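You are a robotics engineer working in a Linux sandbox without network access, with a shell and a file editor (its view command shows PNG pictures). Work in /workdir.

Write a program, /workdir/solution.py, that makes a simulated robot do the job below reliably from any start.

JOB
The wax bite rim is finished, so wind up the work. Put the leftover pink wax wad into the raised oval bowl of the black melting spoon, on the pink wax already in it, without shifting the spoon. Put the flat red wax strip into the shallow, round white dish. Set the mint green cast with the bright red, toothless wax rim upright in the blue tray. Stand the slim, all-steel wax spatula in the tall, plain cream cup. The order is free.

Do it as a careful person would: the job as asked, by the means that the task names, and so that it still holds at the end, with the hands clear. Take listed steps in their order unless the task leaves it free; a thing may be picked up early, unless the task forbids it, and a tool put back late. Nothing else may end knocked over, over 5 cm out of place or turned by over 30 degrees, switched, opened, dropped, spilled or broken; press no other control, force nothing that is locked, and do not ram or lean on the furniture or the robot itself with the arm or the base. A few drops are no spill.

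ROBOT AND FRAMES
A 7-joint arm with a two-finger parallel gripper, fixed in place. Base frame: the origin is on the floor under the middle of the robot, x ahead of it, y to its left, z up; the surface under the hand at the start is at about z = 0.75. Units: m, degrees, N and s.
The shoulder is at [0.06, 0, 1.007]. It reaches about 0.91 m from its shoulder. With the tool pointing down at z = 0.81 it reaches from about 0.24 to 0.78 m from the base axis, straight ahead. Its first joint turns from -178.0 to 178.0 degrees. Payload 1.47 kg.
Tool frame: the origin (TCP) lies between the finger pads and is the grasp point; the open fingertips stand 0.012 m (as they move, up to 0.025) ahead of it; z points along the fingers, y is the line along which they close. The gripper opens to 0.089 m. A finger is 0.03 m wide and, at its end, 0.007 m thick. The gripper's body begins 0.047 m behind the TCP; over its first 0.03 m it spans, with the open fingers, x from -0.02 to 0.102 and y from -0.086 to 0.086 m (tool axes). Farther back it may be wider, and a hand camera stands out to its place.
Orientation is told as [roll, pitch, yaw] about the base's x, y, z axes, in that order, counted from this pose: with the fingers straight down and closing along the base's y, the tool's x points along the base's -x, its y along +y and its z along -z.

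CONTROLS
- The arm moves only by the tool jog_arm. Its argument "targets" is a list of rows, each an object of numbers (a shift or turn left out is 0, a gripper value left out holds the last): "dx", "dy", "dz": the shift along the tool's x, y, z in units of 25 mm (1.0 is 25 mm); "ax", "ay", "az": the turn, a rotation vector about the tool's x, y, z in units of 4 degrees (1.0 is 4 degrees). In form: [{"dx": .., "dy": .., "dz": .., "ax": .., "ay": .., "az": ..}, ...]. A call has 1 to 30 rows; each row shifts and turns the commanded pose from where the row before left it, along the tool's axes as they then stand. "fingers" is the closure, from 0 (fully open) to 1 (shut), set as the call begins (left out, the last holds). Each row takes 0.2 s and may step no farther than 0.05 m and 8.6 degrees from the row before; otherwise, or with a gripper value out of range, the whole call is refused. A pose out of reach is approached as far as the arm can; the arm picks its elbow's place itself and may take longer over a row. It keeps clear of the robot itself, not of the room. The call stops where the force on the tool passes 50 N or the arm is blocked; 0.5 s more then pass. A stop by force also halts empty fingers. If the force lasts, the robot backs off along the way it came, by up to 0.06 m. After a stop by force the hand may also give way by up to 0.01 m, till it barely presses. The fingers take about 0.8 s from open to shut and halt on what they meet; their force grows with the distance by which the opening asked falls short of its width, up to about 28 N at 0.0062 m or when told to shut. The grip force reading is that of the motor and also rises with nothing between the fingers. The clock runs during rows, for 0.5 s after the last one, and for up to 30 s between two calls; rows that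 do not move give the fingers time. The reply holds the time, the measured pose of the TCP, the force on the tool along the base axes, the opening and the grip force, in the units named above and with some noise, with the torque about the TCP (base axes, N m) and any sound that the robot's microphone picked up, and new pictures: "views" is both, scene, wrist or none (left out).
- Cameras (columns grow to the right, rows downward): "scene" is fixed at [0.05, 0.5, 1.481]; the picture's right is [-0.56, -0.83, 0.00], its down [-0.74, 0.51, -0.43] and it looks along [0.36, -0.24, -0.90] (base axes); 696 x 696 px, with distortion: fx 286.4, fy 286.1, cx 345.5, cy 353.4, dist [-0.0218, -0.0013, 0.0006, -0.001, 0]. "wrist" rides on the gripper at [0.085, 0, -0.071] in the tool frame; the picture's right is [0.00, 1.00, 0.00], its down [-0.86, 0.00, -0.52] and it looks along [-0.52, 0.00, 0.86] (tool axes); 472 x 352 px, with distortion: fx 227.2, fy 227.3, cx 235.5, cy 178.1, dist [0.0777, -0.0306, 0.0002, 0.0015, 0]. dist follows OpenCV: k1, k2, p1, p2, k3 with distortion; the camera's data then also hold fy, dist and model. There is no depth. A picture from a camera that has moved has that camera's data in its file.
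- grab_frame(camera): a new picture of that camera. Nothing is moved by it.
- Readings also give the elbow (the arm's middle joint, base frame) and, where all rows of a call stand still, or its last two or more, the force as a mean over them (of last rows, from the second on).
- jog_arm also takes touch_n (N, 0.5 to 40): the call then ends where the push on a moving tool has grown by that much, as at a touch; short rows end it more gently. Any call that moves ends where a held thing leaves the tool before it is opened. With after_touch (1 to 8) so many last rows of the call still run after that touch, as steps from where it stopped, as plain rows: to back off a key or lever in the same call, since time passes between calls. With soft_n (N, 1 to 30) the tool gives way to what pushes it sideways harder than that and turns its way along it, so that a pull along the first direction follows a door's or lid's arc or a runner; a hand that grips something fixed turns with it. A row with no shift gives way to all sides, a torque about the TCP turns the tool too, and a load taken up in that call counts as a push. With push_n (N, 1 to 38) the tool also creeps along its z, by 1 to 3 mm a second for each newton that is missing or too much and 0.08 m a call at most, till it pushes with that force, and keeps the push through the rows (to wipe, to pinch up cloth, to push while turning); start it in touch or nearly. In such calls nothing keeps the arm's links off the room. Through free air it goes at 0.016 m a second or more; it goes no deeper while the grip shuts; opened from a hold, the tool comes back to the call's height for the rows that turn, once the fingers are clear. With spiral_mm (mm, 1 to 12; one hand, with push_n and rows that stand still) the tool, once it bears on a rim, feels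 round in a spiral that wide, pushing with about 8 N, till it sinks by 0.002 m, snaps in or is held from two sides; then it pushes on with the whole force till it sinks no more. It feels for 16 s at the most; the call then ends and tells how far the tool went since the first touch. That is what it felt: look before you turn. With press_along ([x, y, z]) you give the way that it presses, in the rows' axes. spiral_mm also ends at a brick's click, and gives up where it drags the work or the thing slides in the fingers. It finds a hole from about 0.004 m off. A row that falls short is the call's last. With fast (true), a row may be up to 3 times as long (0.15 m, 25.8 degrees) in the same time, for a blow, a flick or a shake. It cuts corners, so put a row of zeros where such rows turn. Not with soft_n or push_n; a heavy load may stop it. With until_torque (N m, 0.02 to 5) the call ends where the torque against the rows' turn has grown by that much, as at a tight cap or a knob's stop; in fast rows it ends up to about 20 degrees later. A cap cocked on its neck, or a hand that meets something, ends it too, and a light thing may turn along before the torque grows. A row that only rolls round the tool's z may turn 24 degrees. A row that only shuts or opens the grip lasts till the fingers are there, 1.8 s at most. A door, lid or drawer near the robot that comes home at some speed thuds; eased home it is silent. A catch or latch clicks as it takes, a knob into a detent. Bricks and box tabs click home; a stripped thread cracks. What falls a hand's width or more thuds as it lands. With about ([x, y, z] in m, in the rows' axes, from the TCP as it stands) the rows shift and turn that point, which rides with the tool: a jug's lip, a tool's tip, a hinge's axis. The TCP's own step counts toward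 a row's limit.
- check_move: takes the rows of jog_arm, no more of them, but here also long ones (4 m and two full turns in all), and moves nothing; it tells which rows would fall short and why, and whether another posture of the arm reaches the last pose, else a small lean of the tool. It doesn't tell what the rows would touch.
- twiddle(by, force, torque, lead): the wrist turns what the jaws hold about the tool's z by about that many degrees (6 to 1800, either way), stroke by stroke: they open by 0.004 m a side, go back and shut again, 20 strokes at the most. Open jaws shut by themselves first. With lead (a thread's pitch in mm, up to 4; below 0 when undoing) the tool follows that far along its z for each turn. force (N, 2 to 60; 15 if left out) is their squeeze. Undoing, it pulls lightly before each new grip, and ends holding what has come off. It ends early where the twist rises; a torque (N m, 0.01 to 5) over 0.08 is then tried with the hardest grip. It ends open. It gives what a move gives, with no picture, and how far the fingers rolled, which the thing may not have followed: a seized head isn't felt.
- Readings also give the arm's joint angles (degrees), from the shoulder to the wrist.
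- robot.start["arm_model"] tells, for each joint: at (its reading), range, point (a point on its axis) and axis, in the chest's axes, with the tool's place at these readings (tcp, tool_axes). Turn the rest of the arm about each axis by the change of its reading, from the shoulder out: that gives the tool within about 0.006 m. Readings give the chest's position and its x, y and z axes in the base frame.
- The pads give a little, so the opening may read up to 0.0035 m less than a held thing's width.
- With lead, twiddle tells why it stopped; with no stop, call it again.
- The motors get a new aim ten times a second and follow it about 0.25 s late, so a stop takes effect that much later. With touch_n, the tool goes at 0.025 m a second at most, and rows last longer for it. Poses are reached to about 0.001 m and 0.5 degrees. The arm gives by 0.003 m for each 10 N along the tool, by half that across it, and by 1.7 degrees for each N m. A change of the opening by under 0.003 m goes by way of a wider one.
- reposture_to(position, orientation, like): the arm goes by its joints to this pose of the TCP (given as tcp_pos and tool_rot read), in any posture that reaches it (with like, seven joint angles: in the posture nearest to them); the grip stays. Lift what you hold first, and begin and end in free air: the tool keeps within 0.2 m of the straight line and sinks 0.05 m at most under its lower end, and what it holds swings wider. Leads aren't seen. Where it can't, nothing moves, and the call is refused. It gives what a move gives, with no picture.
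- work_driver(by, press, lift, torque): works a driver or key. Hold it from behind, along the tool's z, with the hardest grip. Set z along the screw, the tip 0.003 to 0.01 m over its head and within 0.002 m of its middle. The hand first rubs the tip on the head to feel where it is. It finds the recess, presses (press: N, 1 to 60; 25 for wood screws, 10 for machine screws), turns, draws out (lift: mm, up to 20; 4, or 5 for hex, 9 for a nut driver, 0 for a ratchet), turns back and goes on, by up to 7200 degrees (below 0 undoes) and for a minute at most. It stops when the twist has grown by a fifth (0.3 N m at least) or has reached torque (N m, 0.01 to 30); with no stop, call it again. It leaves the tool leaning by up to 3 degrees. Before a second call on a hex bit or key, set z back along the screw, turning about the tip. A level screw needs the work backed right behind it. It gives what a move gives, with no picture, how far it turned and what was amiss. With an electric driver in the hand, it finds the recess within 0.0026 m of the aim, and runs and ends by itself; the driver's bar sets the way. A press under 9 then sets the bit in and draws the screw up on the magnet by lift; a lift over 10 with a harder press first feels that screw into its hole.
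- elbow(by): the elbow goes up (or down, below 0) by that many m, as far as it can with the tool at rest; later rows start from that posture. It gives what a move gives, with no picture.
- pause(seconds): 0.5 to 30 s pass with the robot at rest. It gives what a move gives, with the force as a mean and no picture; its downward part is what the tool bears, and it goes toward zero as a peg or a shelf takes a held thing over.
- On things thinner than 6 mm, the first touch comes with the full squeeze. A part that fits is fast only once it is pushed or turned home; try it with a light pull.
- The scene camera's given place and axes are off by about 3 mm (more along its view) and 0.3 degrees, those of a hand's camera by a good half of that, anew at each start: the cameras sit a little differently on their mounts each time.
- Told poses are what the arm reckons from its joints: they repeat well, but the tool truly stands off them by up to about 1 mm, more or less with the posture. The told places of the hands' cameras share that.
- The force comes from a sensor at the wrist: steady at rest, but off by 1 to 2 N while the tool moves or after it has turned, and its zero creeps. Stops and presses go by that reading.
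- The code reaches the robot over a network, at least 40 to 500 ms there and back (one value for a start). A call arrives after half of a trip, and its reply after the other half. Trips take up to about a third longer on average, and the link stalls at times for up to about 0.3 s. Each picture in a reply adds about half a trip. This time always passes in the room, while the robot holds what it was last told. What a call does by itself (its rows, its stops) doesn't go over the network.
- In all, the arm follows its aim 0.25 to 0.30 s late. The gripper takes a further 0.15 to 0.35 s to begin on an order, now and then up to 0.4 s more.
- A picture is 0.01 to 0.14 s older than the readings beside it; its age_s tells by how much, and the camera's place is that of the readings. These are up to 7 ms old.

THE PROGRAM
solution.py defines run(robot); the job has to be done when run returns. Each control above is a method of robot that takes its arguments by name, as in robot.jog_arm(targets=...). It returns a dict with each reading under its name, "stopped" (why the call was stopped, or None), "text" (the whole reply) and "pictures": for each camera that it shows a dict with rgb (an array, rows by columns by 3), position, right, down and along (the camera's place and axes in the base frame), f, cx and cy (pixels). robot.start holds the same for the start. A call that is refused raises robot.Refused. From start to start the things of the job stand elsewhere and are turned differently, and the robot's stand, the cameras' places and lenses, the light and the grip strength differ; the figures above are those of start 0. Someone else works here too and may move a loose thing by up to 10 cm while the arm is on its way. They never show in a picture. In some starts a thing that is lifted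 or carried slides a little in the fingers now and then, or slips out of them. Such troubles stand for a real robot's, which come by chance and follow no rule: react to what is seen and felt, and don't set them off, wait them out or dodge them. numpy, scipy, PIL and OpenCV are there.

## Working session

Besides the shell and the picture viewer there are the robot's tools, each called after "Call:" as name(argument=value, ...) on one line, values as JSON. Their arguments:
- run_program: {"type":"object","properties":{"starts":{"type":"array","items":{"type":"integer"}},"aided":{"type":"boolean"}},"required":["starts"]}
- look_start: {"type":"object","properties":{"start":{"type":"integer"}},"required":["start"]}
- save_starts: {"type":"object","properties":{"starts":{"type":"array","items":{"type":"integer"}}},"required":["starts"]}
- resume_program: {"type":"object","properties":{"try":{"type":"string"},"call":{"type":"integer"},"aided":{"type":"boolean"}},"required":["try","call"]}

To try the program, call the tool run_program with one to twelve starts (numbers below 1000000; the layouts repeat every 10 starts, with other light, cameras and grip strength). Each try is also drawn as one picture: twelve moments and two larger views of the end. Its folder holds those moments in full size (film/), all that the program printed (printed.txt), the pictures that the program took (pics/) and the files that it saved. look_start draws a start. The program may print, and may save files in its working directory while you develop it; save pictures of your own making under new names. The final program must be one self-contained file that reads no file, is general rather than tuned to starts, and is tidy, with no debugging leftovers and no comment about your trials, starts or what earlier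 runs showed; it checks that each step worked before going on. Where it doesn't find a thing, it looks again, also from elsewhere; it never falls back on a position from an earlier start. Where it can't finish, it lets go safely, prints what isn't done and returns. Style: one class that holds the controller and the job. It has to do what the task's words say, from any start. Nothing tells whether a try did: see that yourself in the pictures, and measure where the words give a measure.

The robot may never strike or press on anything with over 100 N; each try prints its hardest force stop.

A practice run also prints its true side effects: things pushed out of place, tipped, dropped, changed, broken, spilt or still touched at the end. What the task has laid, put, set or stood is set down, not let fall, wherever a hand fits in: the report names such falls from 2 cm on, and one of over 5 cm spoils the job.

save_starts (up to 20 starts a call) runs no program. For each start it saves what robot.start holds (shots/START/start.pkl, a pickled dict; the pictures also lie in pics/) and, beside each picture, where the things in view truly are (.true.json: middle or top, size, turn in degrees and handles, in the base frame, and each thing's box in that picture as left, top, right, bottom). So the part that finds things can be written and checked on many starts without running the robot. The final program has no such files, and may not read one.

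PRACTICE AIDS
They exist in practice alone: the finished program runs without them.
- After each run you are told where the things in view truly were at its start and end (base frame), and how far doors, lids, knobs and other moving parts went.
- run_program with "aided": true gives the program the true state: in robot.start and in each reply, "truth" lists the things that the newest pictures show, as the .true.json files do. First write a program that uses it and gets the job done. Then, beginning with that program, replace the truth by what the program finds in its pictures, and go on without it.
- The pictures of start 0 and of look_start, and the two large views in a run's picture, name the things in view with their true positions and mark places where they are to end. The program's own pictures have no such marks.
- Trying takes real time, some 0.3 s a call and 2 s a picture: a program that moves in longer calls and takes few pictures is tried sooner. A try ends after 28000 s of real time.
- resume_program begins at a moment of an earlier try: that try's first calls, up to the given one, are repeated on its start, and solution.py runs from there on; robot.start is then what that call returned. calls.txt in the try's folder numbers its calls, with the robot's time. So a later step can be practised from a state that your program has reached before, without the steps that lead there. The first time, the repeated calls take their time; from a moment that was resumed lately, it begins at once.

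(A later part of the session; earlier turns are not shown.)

View /tmp/a.png

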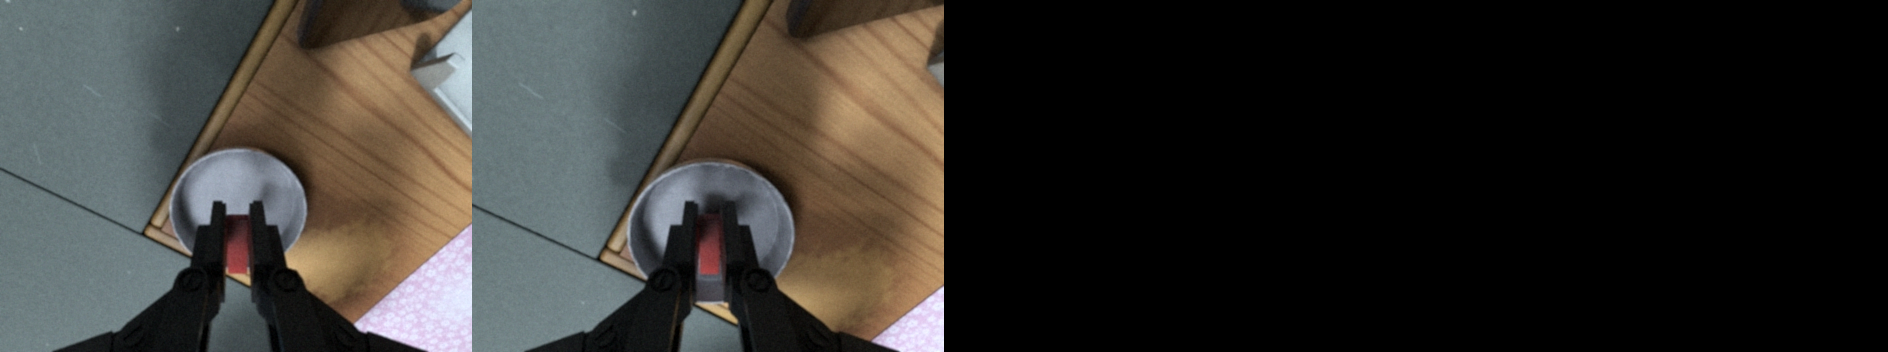

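```bash
cd /workdir/dev; ls; wc -l p*.py tail*.py; cat build.sh; cat p0_head.py p1_geom.py
```

```text
aided_job.py
base.py
build.sh
castm.py
data.py
dk.py
ds.py
e2.sh
ed.py
ev.py
ev2.py
ev3.py
geo.py
lg.sh
log.txt
lq.sh
mc.py
mk.py
mont.py
old
p0_head.py
p1_geom.py
p2_motion.py
p3_vision.py
p4_plan.py
p5_job.py
pl.py
sh.py
sp1.py
sp2.py
stats.py
tail.py
tail2.py
tail3.py
v9
wb.py
  108 p0_head.py
  188 p1_geom.py
  171 p2_motion.py
  360 p3_vision.py
  148 p4_plan.py
  310 p5_job.py
   10 pl.py
   57 tail.py
   94 tail2.py
   20 tail3.py
 1466 total
#!/bin/bash
cd /workdir/dev; cat p0_head.py p1_geom.py p2_motion.py p3_vision.py p4_plan.py p5_job.py $1 > ../solution.py; python3 -m py_compile ../solution.py; wc -l ../solution.py
"""Winds up the wax work at a dental bench: wad, strip, cast and spatula go to their places.

Lengths are in m and angles in degrees. A pose is (position, rotation matrix) of the TCP in the
base frame; a spot is (x, y, heading) of a thing on the bench.
"""
from itertools import product
from types import SimpleNamespace

import cv2
import numpy as np
from scipy.spatial.transform import Rotation

TABLE = 0.75
UP = np.array([0.0, 0.0, 1.0])

# The robot.
DOWN = np.diag([-1.0, 1.0, -1.0])
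CAMERA = np.array([0.085, 0.0, -0.071])
FULL_GAP, FINGER_WIDTH = 0.0893, 0.03
TIP_AT_GAP = ([0.0, 0.008, 0.022, 0.036, 0.049, 0.062, 0.076, 0.089],
              [0.0243, 0.0248, 0.025, 0.0245, 0.0229, 0.0203, 0.0168, 0.0121])
HAND_LENGTH, WRIST_OFFSET = 0.247, 0.076
WRIST_REACH = (0.17, 0.638)
MIDDLE_SPIN = 15   # the tool swivels half a turn to either side of this
HOVER = 0.055      # height over the grasp for the last look
RELEASE = 0.014    # by how much the fingers open to let go
LEAST_ROOM = 0.002  # between the hand and other things
HIDDEN = 0.008      # a line of sight with less room than this may be blocked
AMPLE_ROOM = 0.015  # on the way
PINCH_COST = 5
ROUNDS, ATTEMPTS = 3, 6

# Things to move: size along and across the heading, and height; the fingertips' height in the grasp,
# the height that a pad must reach under to bite, and the steepest pitch of the hand for carrying.
# A hold is the camera's side, counted from the thing's heading, the grip's shift toward that side,
# and a cost. Pinches are holds that only serve to draw a thing out of a tight spot. A skewed grip
# turns the thing straight as it shuts.
LOADS = {
    "cast": dict(goal="tray", size=(0.060, 0.063, 0.031), tips=0.005, bite=0.015, pitch=30, skews=(0,),
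                 holds=[(90, 0, 0), (270, 0, 0), (0, -0.007, 0.7), (180, 0.007, 0.7)],
                 pinches=[*product((90, 270), (-0.01, 0.01)), (0, -0.018), (180, 0.018)]),
    "strip": dict(goal="dish", size=(0.046, 0.012, 0.005), tips=0.0, bite=0.002, pitch=15, skews=(0, -12, 12, -24, 24),
                  holds=[(side, shift, 70 * abs(shift)) for side in (0, 180)
                         for shift in (0, -0.01, 0.01, -0.019, 0.019)],
                  pinches=[*product((0, 180), (-0.028, 0.028)), *product((90, 270), (0, -0.006, 0.006, -0.012, 0.012))]),
    "wad": dict(goal="bowl", size=(0.040, 0.026, 0.020), tips=0.005, bite=0.009, pitch=15, skews=(0, -15, 15),
                holds=[(0, 0, 0), (180, 0, 0), (90, 0, 4), (270, 0, 4)],
                pinches=[*product((0, 180), (-0.014, 0.014)), *product((90, 270), (-0.009, 0.009))]),
    "spatula": dict(goal="cup", size=(0.165, 0.006, 0.006), tips=0.0, bite=0.002, pitch=15, skews=(0,),
                    holds=[(0, 0.04, 0), (180, 0.04, 0), (0, -0.04, 2.5), (180, -0.04, 2.5)],
                    pinches=[*product((0, 180), (0, -0.02, 0.02, -0.055, 0.055))]),
}
# Where they go: heights of the floor and the rim over the bench, and the outer size.
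GOALS = {
    "tray": dict(floor=0.004, rim=0.030, size=(0.160, 0.110)),
    "dish": dict(floor=0.003, rim=0.016, size=(0.093, 0.093)),
    "bowl": dict(floor=0.068, rim=0.074, size=(0.066, 0.041)),
    "cup": dict(floor=0.005, rim=0.095, size=(0.067, 0.067)),
}
TIN_OFFSET, TIN_RADIUS, TIN_HEIGHT = 0.094, 0.034, 0.038

# Marks on the upright cast, in mm: toward its front, to its left, up.
CAST_RIM = [(-11, -23.5, 28), (-5, -22.5, 28), (1, -21, 28), (7, -18.5, 28), (13, -15, 28),
            (18, -10, 28), (21, -4, 28), (22, 2, 28), (21.5, 8, 28), (20, 13, 28), (3, 22, 27)]
CAST_MINT = [(-23, -23, 19), (-23, -11, 16), (-24, 0, 16), (-24, 11, 16), (-22, 22, 25), (-11, 22, 26)]
CAST_PALATE = [(-10, -9, 19), (-11, 9, 19), (2, -6, 19), (2, 8, 19), (-5, 0, 19)]

# The median colour of a wide view of the room in true colours, in the channels of a view.
ROOM_COLOUR = (0.0, -0.02)

# A fit scores 1 where all of a thing's marks are seen as they should be.
LIKELY, FOUND, SURE = 0.42, 0.58, 0.8
THINGS = ("cast", "tray", "bowl", "cup", "dish", "wad", "strip", "spatula")   # the plainest first

# The open parts of the desk and of the bench before and beside it, counted from the middle of the
# desk's front edge: (left, right), (front, back).
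DESK_LENGTH = 0.80
WORK_AREAS = [((-0.85, 0.28), (-0.275, 0.21)), ((-0.85, 0.40), (0.0, 0.21)), ((-0.85, -0.40), (-0.275, 0.35))]
# What stands on and over the desk, likewise, with (bottom, top) and a radius added all round.
DESK_FITTINGS = {
    "lamp": ((0.062, 0.062), (0.168, 0.168), (0.0, 0.035), 0.043),
    "flame": ((0.062, 0.062), (0.168, 0.168), (0.0, 0.08), 0.012),
    "torch": ((0.32, 0.32), (0.103, 0.103), (0.0, 0.15), 0.028),
    "lighter": ((0.18, 0.25), (0.17, 0.30), (0.0, 0.015), 0.0),
    "left cases": ((-0.33, -0.04), (0.18, 0.50), (0.0, 0.05), 0.0),
    "middle cases": ((-0.04, 0.14), (0.22, 0.50), (0.0, 0.04), 0.0),
    "right cases": ((0.23, 0.40), (0.18, 0.50), (0.0, 0.08), 0.0),
    "piles": ((-0.40, 0.40), (0.27, 0.50), (0.0, 0.20), 0.0),
    "phone": ((-0.45, -0.32), (0.17, 0.50), (0.0, 0.16), 0.0),
    "shelf": ((-0.42, 0.42), (0.18, 0.50), (0.21, 0.80), 0.0),
    "post": ((0.38, 0.55), (0.17, 0.50), (0.0, 1.50), 0.0),
}


class WaxBench:
    """The controller and the job."""

    def __init__(self, robot):
        self.robot = robot
        self.state = robot.start
        self.shoulder = np.add(robot.start["chest position"], robot.start["arm_model"]["point"][0])
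        self.spots = {}
        self.placed = set()
        self.released = set()
        self.tints = {"wrist": 0.0, "scene": 0.0}
        self.load = None
        self.grasp = None

    # ------------------------------------------------------------------ geometry

    @staticmethod
    def wrap(angle):
        return (angle + 180) % 360 - 180

    @staticmethod
    def unit(heading):
        return np.array([np.cos(np.radians(heading)), np.sin(np.radians(heading)), 0.0])

    @staticmethod
    def heading(vector):
        return np.degrees(np.arctan2(vector[1], vector[0]))

    @staticmethod
    def apart(a, b):
        return np.hypot(a[0] - b[0], a[1] - b[1])

    @staticmethod
    def turn(rotation_vector):
        return Rotation.from_rotvec(rotation_vector, degrees=True).as_matrix()

    @staticmethod
    def point(spot, height=0.0):
        return np.array([spot[0], spot[1], TABLE + height])

    @staticmethod
    def raised(pose, height):
        return pose[0] + UP * height, pose[1]

    @staticmethod
    def tip(gap):
        """How far the fingertips stand ahead of the TCP."""
        return np.interp(gap, *TIP_AT_GAP)

    def azimuth(self, point):
        return self.heading(point[:2] - self.shoulder[:2])

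    def attitude(self, facing, lean=(0, 0, 0)):
        """The tool with its camera toward a heading and its fingers swung out along `lean`."""
        return self.turn(np.cross(lean, UP)) @ self.turn(UP * (facing - 180)) @ DOWN

    def facing_and_lean(self, rotation):
        axis = rotation[:, 2]
        lean = self.unit(self.heading(axis)) * np.degrees(np.arccos(np.clip(-axis[2], -1, 1)))
        return self.heading(self.turn(np.cross(UP, lean)) @ rotation[:, 0]), lean

    def spin(self, pose):
        """The tool's swivel from where its camera stands on the side away from the robot."""
        swivel = self.facing_and_lean(pose[1])[0] - self.azimuth(pose[0])
        return MIDDLE_SPIN + self.wrap(swivel - MIDDLE_SPIN)

    def wrist(self, pose):
        """The wrist's centre and the direction of its bending axis."""
        axis = pose[1][:, 2]
        knuckle = pose[0] - HAND_LENGTH * axis
        across = np.cross(axis, self.shoulder - knuckle)
        across /= np.linalg.norm(across) + 1e-9
        return knuckle + WRIST_OFFSET * np.cross(across, axis), across

    def in_reach(self, pose):
        distance = np.linalg.norm(self.wrist(pose)[0] - self.shoulder)
        return WRIST_REACH[0] < distance < WRIST_REACH[1]

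    def on_desk(self, right, back, height=0.0):
        desk = self.spots["desk"]
        return self.point(desk, height) + right * self.unit(desk[2]) + back * self.unit(desk[2] + 90)

    def on_bench(self, places, margin=0.0):
        """Which places lie in the open part of the bench, by a margin."""
        desk = self.spots["desk"]
        right, back = np.moveaxis((places[..., :2] - desk[:2]) @ self.turn(UP * desk[2])[:2, :2], -1, 0)
        return np.any([(a + margin < right) & (right < b - margin) & (c + margin < back) & (back < d - margin)
                       for (a, b), (c, d) in WORK_AREAS], axis=0)

    def lies_in(self, name, holder):
        """Whether a thing's outline is within the rim of the tray or the dish."""
        if holder not in self.spots or holder not in ("tray", "dish"):
            return False
        spot, middle = self.spots[name], self.spots[holder]
        outline = self.rings(LOADS[name]["size"], 2, [0], 0)[0] @ self.turn(UP * spot[2]).T + self.point(spot)
        local = ((outline - self.point(middle)) @ self.turn(UP * middle[2]))[:, :2] / GOALS[holder]["size"]
        return np.linalg.norm(local, np.inf if holder == "tray" else 2, axis=1).max() < 0.47

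    def ground(self, name):
        """The height over the bench of what a thing lies on."""
        return sum(GOALS[holder]["floor"] for holder in ("tray", "dish") if self.lies_in(name, holder))

    # ------------------------------------------------------------------ clearance

    def obstacles(self, without=()):
        """Upright rounded boxes as rows of: centre (3), heading, half sizes (3), radius."""
        boxes, heaped = [], self.released - {self.load, *without}

        def add(foot, heading, length, width, height, radius=0.0):
            boxes.append([*(foot + UP * height / 2), heading,
                          length / 2 - radius, width / 2 - radius, height / 2, radius])

        for name, spot in self.spots.items():
            if name in without or name == self.load:
                continue
            foot, along, across = self.point(spot), self.unit(spot[2]), self.unit(spot[2] + 90)
            if name == "desk":
                for right, back, height, radius in DESK_FITTINGS.values():
                    add(self.on_desk(np.mean(right), np.mean(back), height[0]), spot[2],
                        np.ptp(right) + 2 * radius, np.ptp(back) + 2 * radius, np.ptp(height), radius)
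            elif name in LOADS:
                add(foot, spot[2], *LOADS[name]["size"], min(LOADS[name]["size"][:2]) / 3)
            elif name == "tray":
                (length, width), rim = GOALS[name]["size"], GOALS[name]["rim"]
                for side in (-0.5, 0.5):
                    add(foot + side * (length - 0.008) * along, spot[2], 0.008, width, rim)
                    add(foot + side * (width - 0.008) * across, spot[2], length, 0.008, rim)
            elif name == "dish":
                (width, _), rim = GOALS[name]["size"], GOALS[name]["rim"]
                for side in range(0, 360, 30):
                    add(foot + (width / 2 - 0.003) * self.unit(side), side, 0.006, width / 4, rim)
            elif name == "bowl":
                (length, width), rim = GOALS[name]["size"], GOALS[name]["rim"]
                heap = 0.016 * ("wad" in heaped)
                add(foot + UP * (rim - 0.016), spot[2], length, width, 0.016 + heap, width / 2)
                add(foot - 0.055 * along + UP * TIN_HEIGHT, spot[2], 0.055, 0.012, rim - TIN_HEIGHT)
                add(foot - TIN_OFFSET * along, 0, 2 * TIN_RADIUS, 2 * TIN_RADIUS, TIN_HEIGHT, TIN_RADIUS)
            else:
                (width, _), rim = GOALS[name]["size"], GOALS[name]["rim"]
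                add(foot, 0, width, width, rim, width / 2)
                if "spatula" in heaped:
                    add(foot + UP * rim, 0, 0.13, 0.13, 0.075, 0.065)
        return np.reshape(boxes, (-1, 8))

    def hand_balls(self, gap):
        """The hand as rows of: centre (3) in the tool frame, radius."""
        tip, pad = self.tip(gap), gap / 2
        balls = [(0, 0, -0.074, 0.028), (-0.043, 0, -0.102, 0.03), (0.092, 0, -0.085, 0.026),
                 (0.06, 0, -0.11, 0.015), (0, 0, -0.18, 0.05), (0, 0, -HAND_LENGTH, 0.052)]
        for side in (-1, 1):
            for x, (back, radius) in product((-0.011, 0, 0.011),
                                             ((0.004, 0.0045), (0.014, 0.006), (0.027, 0.007))):
                balls.append((x, side * (pad + radius), tip - back, radius))
            balls += [(0, side * (pad + 0.011), tip - 0.044, 0.016),
                      (0, side * (pad + 0.018), tip - 0.06, 0.018),
                      (0, side * (0.042 + 0.28 * gap), -0.066, 0.02),
                      (0, side * 0.027, -0.074, 0.028), (0, side * 0.02, -0.105, 0.036),
                      (0, side * 0.018, -0.14, 0.038)]
        return np.array(balls)

    def all_balls(self):
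        """The hand with what it holds, or else at any opening."""
        if self.load:
            return np.vstack([self.hand_balls(self.gap), self.load_balls(self.grasp)])
        return np.vstack([self.hand_balls(FULL_GAP), self.hand_balls(0.02)])

    @staticmethod
    def load_balls(grasp):
        """The thing as a grasp holds it, in the same form."""
        length, width, height = LOADS[grasp.name]["size"]
        radius = height / 2
        centre, axes = grasp.load_pose
        grid = product(np.linspace(-1, 1, int(length / height) + 1) * (length / 2 - radius),
                       (radius - width / 2, width / 2 - radius))
        return np.array([[*(centre + axes @ (x, y, 0)), radius] for x, y in grid])

    @staticmethod
    def outside(a, b):
        """The signed distance from a corner's solid, given the distances beyond its two faces."""
        return np.hypot(np.maximum(a, 0), np.maximum(b, 0)) + np.minimum(np.maximum(a, b), 0)

    def distances(self, points, boxes):
        """How far each point is beside each box, and how far over or under it."""
        x, y, z = np.moveaxis(points[..., None, :] - boxes[:, :3], -1, 0)
        cos, sin = np.cos(np.radians(boxes[:, 3])), np.sin(np.radians(boxes[:, 3]))
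        level = self.outside(abs(x * cos + y * sin) - boxes[:, 4], abs(y * cos - x * sin) - boxes[:, 5])
        return level - boxes[:, 7], abs(z) - boxes[:, 6]

    def clearance(self, poses, balls, boxes):
        """The least distance between the boxes and the balls, with the wrist, at these poses."""
        centres = []
        for pose in poses:
            wrist, across = self.wrist(pose)
            centres += [pose[0] + balls[:, :3] @ pose[1].T, wrist + np.outer((-0.06, 0, 0.06), across)]
        radii = np.tile(np.append(balls[:, 3], [0.052] * 3), len(poses))
        return (self.outside(*self.distances(np.vstack(centres), boxes)) - radii[:, None]).min(initial=np.inf)

    @staticmethod
    def headroom(poses, balls):
        """The least height of the balls over the bench."""
        return min((p[2] + balls[:, :3] @ r[2] - balls[:, 3]).min() for p, r in poses) - TABLE
```

```bash
cd /workdir/dev; cat p2_motion.py p5_job.py
```

```text
    # ------------------------------------------------------------------ motion

    @property
    def pose(self):
        rotation = Rotation.from_euler("xyz", self.state["tool_rot"], degrees=True)
        return np.array(self.state["tcp_pos"]), rotation.as_matrix() @ DOWN

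    @property
    def gap(self):
        return self.state["finger_gap"]

    @staticmethod
    def rows(poses):
        """The rows of jog_arm that lead from the first pose through the others."""
        rows = []
        for (p, r), (next_p, next_r) in zip(poses, poses[1:]):
            shift = r.T @ (next_p - p) / 0.025
            turn = Rotation.from_matrix(r.T @ next_r).as_rotvec(degrees=True) / 4
            rows.append(dict(zip(("dx", "dy", "dz", "ax", "ay", "az"), map(float, (*shift, *turn)))))
        return rows

    def line(self, start, end, pace, near_sweep=0.0, bend=np.zeros((2, 3))):
        """Eased poses along a line; the tool swivels the way that is nearest near_sweep."""
        (facing, lean), (end_facing, end_lean) = (self.facing_and_lean(p[1]) for p in (start, end))
        sweep = near_sweep + self.wrap(end_facing - facing - near_sweep)
        knots = np.linspace(start[0], end[0], len(bend)) + bend
        steps = int(max(np.linalg.norm(np.diff(knots, axis=0), axis=1).sum() / 0.045,
                        (abs(sweep) + np.linalg.norm(end_lean - lean)) / 7.8) / pace) + 1
        positions, shares = self.spread(knots, 2 * steps + 1), np.linspace(0, 1, 2 * steps + 1)
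        return [(positions[i], self.attitude(facing + shares[i] * sweep, lean + shares[i] * (end_lean - lean)))
                for i in (*range(1, 2 * steps, 2), 2 * steps)]

    def spin_now(self):
        by_joint = -self.state["joint angles"][6]
        return by_joint + self.wrap(self.spin(self.pose) - by_joint)

    def detour(self, start, end):
        """The sideways bend that best keeps a load over bare bench, where a slip does no harm."""
        normal = self.unit(self.heading(end - start) + 90)
        bends = np.array([np.outer((0, a, (a + b) / 2, b, 0), normal)
                          for a, b in product(np.linspace(-0.18, 0.18, 13), repeat=2)])
        tracks = np.linspace(start, end, 41) + [self.spread(bend, 41) for bend in bends]
        boxes = self.obstacles(without=[LOADS[self.load]["goal"]])
        beside = self.distances(tracks, boxes)[0].min(-1) - LOADS[self.load]["size"][1] / 2
        radius = np.linalg.norm((tracks - self.shoulder)[..., :2], axis=2)
        risk = (self.ramp(beside, 0.035, -0.005) + ~self.on_bench(tracks, 0.06) + 3 * ~self.on_bench(tracks, 0.03)
                + 3 * (radius > max(radius[0, 0], radius[0, -1], 0.62) + 0.01))
        lengths = np.linalg.norm(np.diff(tracks, axis=1), axis=2)
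        return bends[(lengths * (1 + 10 * risk[:, 1:])).sum(1).argmin()]

    @staticmethod
    def spread(knots, count):
        """So many evenly spaced values along a chain of vectors."""
        shares = np.linspace(0, len(knots) - 1, count)
        return np.transpose([np.interp(shares, range(len(knots)), values) for values in knots.T])

    def route(self, end):
        """The way up, and the way across and down to a pose, nowhere higher than the things call for."""
        start, pace = self.pose, 0.7 if self.load else 1.0
        sweep = self.spin(end) - self.spin_now() + self.wrap(self.azimuth(end[0]) - self.azimuth(start[0]))
        balls, boxes = self.all_balls(), self.obstacles()

        def room(pose):
            slack = WRIST_REACH[1] + 0.02 - np.linalg.norm(self.wrist(pose)[0] - self.shoulder)
            return min(self.clearance([pose], balls, boxes), self.headroom([pose], balls), slack, AMPLE_ROOM)

        def lift(pose):
            rises = np.arange(0, 0.3, 0.015) if room(pose) < AMPLE_ROOM else [0]
            return max(rises, key=lambda rise: room(self.raised(pose, rise)) - 0.01 * rise)

        lowest = TABLE + (0.05 if all(goal in self.spots for goal in GOALS) else 0.22)
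        first, last = (self.raised(pose, max(0.0, lowest - pose[0][2])) for pose in (start, end))
        inward = np.outer((0, -0.7, -1, -0.7, 0), self.unit(self.azimuth((start[0] + end[0]) / 2)))
        bends, paths = [self.detour(start[0], end[0])] if self.load else [], []
        for bend in bends + [0 * inward, 0.05 * inward, 0.1 * inward]:
            path = [first] + self.line(first, last, pace, sweep, bend)
            steps = abs(np.subtract.outer(range(len(path)), range(len(path))))
            lifts = np.max([*map(lift, path)] - 0.02 * np.maximum(steps - 2, 0), axis=1)
            path = [*map(self.raised, path, lifts)]
            paths.append((min(map(room, path)), path))
            if paths[-1][0] > 0.8 * AMPLE_ROOM:
                break
        path = max(paths, key=lambda rated: rated[0])[1]
        rise = self.line(start, path[0], pace) if path[0][0][2] > start[0][2] + 0.001 else []
        sink = self.line(path[-1], end, pace) if path[-1][0][2] > end[0][2] + 0.001 else []
        return rise, path[1:] + sink

    def jog(self, rows, **options):
        """One call of jog_arm. Where the fingers have met, the load is taken to lie under the hand."""
        self.state = self.robot.jog_arm(targets=rows, **options)
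        if self.load and self.gap < 0.001:
            self.lose_load()

    def lose_load(self):
        (position, rotation), (centre, axes) = self.pose, self.grasp.load_pose
        self.spots[self.load] = np.append((position + rotation @ centre)[:2], self.heading(rotation @ axes[:, 0]))
        self.released.add(self.load)
        self.load = None

    def follow(self, poses, **options):
        """Runs through the poses. Returns whether the last one was reached with nothing amiss."""
        rows, load = [], self.load
        for row in self.rows([self.pose] + poses):
            parts = int(max(np.linalg.norm([row[k + a] for a in "xyz"]) for k in "da") / 1.99) + 1
            rows += [{key: value / parts for key, value in row.items()}] * parts
        for first in range(0, len(rows), 30):
            self.jog(rows[first:first + 30], **options)
            if self.state["stopped"] or self.load != load:
                return False
        return self.miss(poses[-1]) < 0.012

    def miss(self, pose, here=None):
        """How far the tool is off a pose, with a turn counted at a hand's length."""
        here = here or self.pose
        angle = Rotation.from_matrix(here[1].T @ pose[1]).magnitude()
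        return max(np.linalg.norm(here[0] - pose[0]), 0.1 * angle)

    def slide(self, pose, pace=0.5, **options):
        return self.follow(self.line(self.pose, pose, pace), **options)

    def shift(self, vector, pace=0.5, **options):
        return self.slide((self.pose[0] + vector, self.pose[1]), pace, **options)

    def travel(self, pose, gap=FULL_GAP):
        """Goes to a pose by a free route. An empty hand opens to the gap once it has risen."""
        rise, onward = self.route(pose)
        if self.load or abs(self.gap - gap) < 0.003:
            return self.follow(rise + onward)
        return (not rise or self.follow(rise)) and self.follow(onward, fingers=self.closure(gap))

    def can_travel(self, pose, onward):
        path = sum(self.route(pose), [])
        path = path[::-(len(path) // 28 + 1)][::-1] + [onward]
        return "would fall short" not in self.robot.check_move(targets=self.rows([self.pose] + path))

    def lookout(self, azimuth, radius=0.52):
        """A high pose, clear of everything, from which the hand camera overlooks the bench."""
        rotation = self.attitude(azimuth, 30 * self.unit(azimuth))
        return self.point(self.shoulder, 0.43) + radius * self.unit(azimuth) - rotation @ CAMERA, rotation

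    def right_elbow(self):
        """Where the elbow has drifted to the side, brings it back on top, high over the bench."""
        azimuth = self.azimuth(self.pose[0])
        if abs(self.state["joint angles"][2]) > 55 and self.travel(self.lookout(azimuth)):
            try:
                self.state = self.robot.reposture_to(
                    position=self.state["tcp_pos"], orientation=self.state["tool_rot"],
                    like=[float(azimuth), -20, 0, 125, 0, 45, 0])
            except self.robot.Refused:
                self.state = self.robot.elbow(by=0.2)

    def feel(self, vector, force, step=0.0015):
        """Creeps along a vector. Returns whether it ended at a touch."""
        position, rotation = self.pose
        count = int(np.linalg.norm(vector) / step) + 1
        self.follow([(position + vector * (i + 1) / count, rotation) for i in range(count)], touch_n=force)
        return bool(self.state["stopped"])

    @staticmethod
    def closure(gap):
        return float(np.clip(1 - gap / FULL_GAP, 0, 1))

    def set_gap(self, gap):
        """Moves the fingers and waits till they rest."""
        self.jog([{}] * 3, fingers=self.closure(gap))
        for _ in range(4):
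            before = self.gap
            self.jog([{}])
            if abs(self.gap - before) < 0.0006:
                break

    # ------------------------------------------------------------------ looking

    def overlook(self, stations):
        """Views from high over the bench, one for each (azimuth, radius)."""
        views = []
        for station in stations:
            self.travel(self.lookout(*station))
            views.append(self.snap())
        return self.balance("wrist", views)

    def survey(self):
        """Finds the desk and the things of the job. Returns whether the desk was found."""
        if self.sight("desk", self.balance("scene", [self.snap("scene")]), LIKELY):
            places = [self.on_desk(right, -0.06) for right in np.linspace(0.24, -0.48, 5)]
            views = self.overlook([(self.azimuth(p), min(self.apart(p, self.shoulder), 0.55)) for p in places])
            if not self.sight("desk", views):
                del self.spots["desk"]
        if "desk" not in self.spots:
            ahead = self.azimuth(np.array(self.robot.start["tcp_pos"]))
            views = self.overlook([(ahead + turn, 0.45) for turn in range(-60, 61, 24)])
            if not self.sight("desk", views):
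                return False
        for name in THINGS:
            self.sight(name, views, LIKELY if name in LOADS else FOUND)
        for name in THINGS:
            if name not in self.spots:
                self.locate(name)
        return True

    def look(self, target, distance, spin=0, slant=(0, 0, 0)):
        """A view down on a point. Things plainly seen in it are noted if they are near or have moved."""
        self.travel(self.viewpoint(target, distance, spin, slant))
        view = self.snap()
        for name in THINGS:
            if name in self.spots and name != self.load and name not in self.released:
                score, spot = self.search(name, [view])
                if score > SURE and (self.apart(spot, target) < 0.15 or self.apart(spot, self.spots[name]) > 0.012):
                    self.spots[name] = spot
        return view

    def look_at(self, name, distance, spin=0, slant=(0, 0, 0)):
        return self.look(self.point(self.spots[name], GOALS[name]["rim"] if name in GOALS else 0.0), distance, spin, slant)

    def confirm(self, name):
        """Looks from one open side after another, till a view shows the thing where it was seen last."""
        slants, looks = [(9, 90), (9, 270), *product([35], (90, 270, 0, 180, 45, 225, 135, 315))], 0
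        for angle, side in 2 * slants:
            last = self.spots[name]
            slant = angle * self.unit(last[2] + side)
            eye = self.point(last) - 0.25 * self.attitude(0, slant)[:, 2]
            if self.sight_room(name, eye, last + np.outer((-0.02, 0, 0.02), self.unit(last[2]))).min() < 0:
                continue
            if self.sight(name, [self.look_at(name, 0.25, slant=slant)]) and self.apart(last, self.spots[name]) < 0.012:
                return True
            looks += 1
            if looks == 6:
                break
        return False

    def locate(self, name):
        """Finds a thing from close by: where it was, or else all over the bench."""
        if name in self.spots and self.confirm(name):
            return True
        self.spots.pop(name, None)
        rights, leads = np.linspace(0.2, -0.55, 5), []
        for right, back in [*product(rights, [0.07]), *product(rights[::-1], [-0.17])]:
            leads.append(self.search(name, [self.look(self.on_desk(right, back), 0.3)]))
            if leads[-1][0] > SURE:
                break
        for score, spot in sorted(leads, key=lambda lead: -lead[0])[:3]:
            if score > LIKELY:
                self.spots[name] = spot
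                if self.confirm(name):
                    return True
        self.spots.pop(name, None)
        return False

    def still_there(self, name):
        """Whether a thing that the hand has come close to is at its spot, as far as can be seen."""
        spot = self.spots[name]
        if name == "cup":
            # The fingers hide the cup from the hand camera, and the arm may hide it from the other.
            score, seen = self.search(name, [self.snap("scene")])
            return score < FOUND or self.apart(seen, spot) < 0.025
        view = self.snap()
        if self.sight_room(name, self.eye(view), spot)[0] < HIDDEN:
            return True
        score, seen = self.fit(name, [view], spot, share=0.2)
        return score > LIKELY and self.apart(seen, spot) < 0.006 + 0.15 * {**LOADS, **GOALS}[name]["size"][0]

    def wad_edge(self):
        """How far along the fingers the held wad's far edge stands, by the last picture."""
        view, (position, rotation) = self.make_view("wrist"), self.pose
        depths = np.arange(0.05, 0.0, -0.0005)
        marks = np.array([[(0.02, y, z) for y in np.linspace(-0.006, 0.006, 5)] for z in depths])
        wax = self.ramp(self.wax(self.sample(view, position + marks @ rotation.T)), 0.1, 0.25)
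        return 0.0005 * np.maximum.accumulate(wax).mean(1).sum()

    def shows_placed(self, name, view):
        if name == "wad":
            return self.bowl_is_heaped(view)
        if name == "spatula":
            return self.cup_is_used(view)
        return self.sight(name, [view]) and self.lies_in(name, LOADS[name]["goal"])

    def check(self, name):
        """Looks straight down into a thing's goal. Notes and returns whether the thing is in it."""
        goal = LOADS[name]["goal"]
        self.placed.discard(name)
        for spin in (self.spin_now(), 0, -90):
            last = self.spots[goal]
            view = self.look_at(goal, 0.24, spin)
            if self.sight(goal, [view]) and self.apart(last, self.spots[goal]) < 0.02 and self.shows_placed(name, view):
                self.placed.add(name)
                return True
        return False

    # ------------------------------------------------------------------ handling

    def holding(self):
        """Whether the fingers have halted at about the width that was to be grasped."""
        return abs(self.gap - self.grasp.width) < 0.002 + 0.2 * self.grasp.width

    def reach_round(self, name):
        """Lowers the open fingers round a thing. Returns whether they got there, with it between them."""
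        pose = self.grasp.pose
        if not self.slide((pose[0] - 0.008 * pose[1][:, 2], pose[1]), 0.1, touch_n=4):
            return False
        if LOADS[name]["tips"]:
            self.slide(pose)
        else:
            # A thin thing is pinched at the very surface; the fingertips advance as they shut.
            self.feel(pose[0] + 0.007 * pose[1][:, 2] - self.pose[0], 2)
            self.shift((self.tip(self.gap) - self.tip(self.grasp.width)) * pose[1][:, 2])
        return self.miss(pose) < 0.006 and self.still_there(name)

    def pick(self, name, grasp):
        """Shuts the fingers on a thing. Returns whether they hold it; if not, they have backed off."""
        self.grasp = grasp
        self.set_gap(grasp.gap)
        if not (self.travel(grasp.over, grasp.gap) and self.slide(grasp.over) and self.still_there(name)):
            return False
        if self.reach_round(name):
            self.set_gap(0)
            if self.holding():
                self.load = name
                if name == "wad":
                    self.snap()
                    grasp.edge = self.wad_edge()
                return bool(self.load)
        self.back_off()
        return False

    def back_off(self):
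        """Opens the fingers and takes them away as they came."""
        self.set_gap(self.grasp.gap)
        self.slide(self.grasp.over, 0.3)

    def touch_down(self, last, slack):
        """Lowers the load till it bears. Returns whether that was within the slack over its last pose."""
        if not self.slide(self.raised(last, 0.008), 0.1, touch_n=2.5) and self.load:
            self.shift(UP * 0.003)
        touched = self.load and self.feel(last[0] - self.pose[0] - UP * 0.02, 2)
        return touched and self.shift(UP * 0.001) and self.pose[0][2] - last[0][2] < slack

    def push_at(self, pose):
        """The upward force on the tool at rest at a pose."""
        self.slide(pose, 0.1)
        self.jog([{}] * 3)
        return self.state["mean force"][2]

    def ease_down(self, last):
        """Lowers the load in small steps, and ends at the least push, which the spoon would give way to."""
        before = self.push_at(self.raised(last, 0.008))
        for height in (0.006, 0.004, 0.002, 0.0):
            push = self.push_at(self.raised(last, height))
            if push > before + 0.5 and push > self.push_at(self.raised(last, height + 0.002)) + 0.5:
                break
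            before = push
        return self.miss(last) < 0.01

    def put(self):
        """Takes the load to its goal and lets go of it there. Returns whether it got that far."""
        name = self.load
        goal, drop = LOADS[name]["goal"], 0.004
        if not self.shift(UP * 0.02):
            return False
        for attempt in range(3):
            way = self.first_in_reach(self.set_downs())
            if way and (attempt or name == "wad"):
                view = self.look_at(goal, 0.16 + 0.05 * attempt, self.spin(way.pose))
                if not self.holding():
                    return False
                if name == "wad":
                    drop = 0.004 + np.clip(self.wad_edge() - self.grasp.edge - 0.001, 0, 0.012)
                if not self.sight(goal, [view]):
                    continue
                way = self.first_in_reach(self.set_downs())
            if not (way and self.travel(way.over) and self.slide(way.over) and self.holding()):
                return False
            if not self.still_there(goal) and attempt < 2:
                down = False
            elif name == "wad":
                down = self.ease_down(self.raised(way.pose, drop))
            else:
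                down = self.touch_down(way.pose, min(0.7 * (GOALS[goal]["rim"] - GOALS[goal]["floor"]), 0.03))
                down = down and (self.still_there(goal) or attempt == 2)
            if not self.holding():
                return False
            if down:
                self.release()
                return True
            if not self.slide(way.over, 0.2):
                return False
        return False

    def release(self):
        """Opens the fingers a little and draws them away from the load."""
        self.lose_load()
        self.set_gap(self.gap + RELEASE)
        axis = self.pose[1][:, 2]
        if self.pose[0][2] > TABLE + GOALS["cup"]["rim"] and axis[2] > -0.8:
            self.shift(-0.06 * axis, 0.3)
        self.shift(UP * 0.05, 0.3)

    def can_carry(self):
        """Whether the load is held firmly and nothing hangs over it."""
        poses = [self.raised(self.pose, rise) for rise in (0.04, 0.05, 0.06, 0.07)]
        return self.grasp.firm and self.clearance(poses, self.all_balls(), self.obstacles()) > LEAST_ROOM

    def draw_out(self):
        """Lays the load down nearby, with room for a proper grasp. Returns whether it got there."""
        start, way = self.pose, min(self.ways_out(), key=lambda option: option.cost, default=None)
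        if way and self.slide(way.lifted, 0.2):
            if self.slide(way.over, 0.1, touch_n=4) and self.touch_down(way.pose, 0.01) and self.load:
                self.release()
                return True
            self.slide(way.lifted, 0.1)
        if self.load:
            self.slide(start, 0.1, touch_n=3)
        if self.load:
            self.lose_load()
        self.back_off()
        return False

    def lay_back(self):
        """After a step that went wrong: lays what is still held back where it was."""
        if self.load:
            self.set_gap(0)
        if self.load and self.miss(self.grasp.pose) > 0.006:
            if self.travel(self.raised(self.grasp.pose, 0.03)):
                self.touch_down(self.grasp.pose, 0.03)
            elif self.load:
                self.feel(UP * (TABLE - self.pose[0][2]), 3, 0.004)
        if self.load:
            self.release()

    # ------------------------------------------------------------------ the job

    def move(self, name):
        """Brings one thing to its place, and begins again if it is moved away or slips."""
        goal, failed = LOADS[name]["goal"], []
        self.right_elbow()
        if not self.locate(goal):
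            return
        for _ in range(ATTEMPTS):
            self.right_elbow()
            if not self.locate(name) or self.lies_in(name, goal):
                self.check(name)
                return
            grasp = self.first_in_reach(self.grasps(name, failed))
            if not grasp:
                return
            if not self.pick(name, grasp):
                failed.append(grasp)
            elif self.can_carry():
                if self.put() and self.check(name):
                    return
            elif not self.draw_out():
                failed.append(grasp)
            if self.load:
                failed.append(grasp)
                self.lay_back()
                if not self.locate(goal):
                    return

    def work(self):
        for _ in range(ROUNDS):
            for name in LOADS:
                if name not in self.placed:
                    self.move(name)
            self.right_elbow()
            if all([name in self.placed and self.check(name) for name in reversed(LOADS)]):
                return

    def run(self):
        try:
            if self.survey():
                self.work()
        except self.robot.Refused as refusal:
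            print("A call was refused:", refusal)
            self.lay_back()
        self.travel(self.lookout(self.azimuth(self.pose[0]), 0.45))
        for name, spec in LOADS.items():
            if name not in self.placed:
                print(f"Not done: the {name} was not seen in the {spec['goal']}.")


def run(robot):
    WaxBench(robot).run()
```

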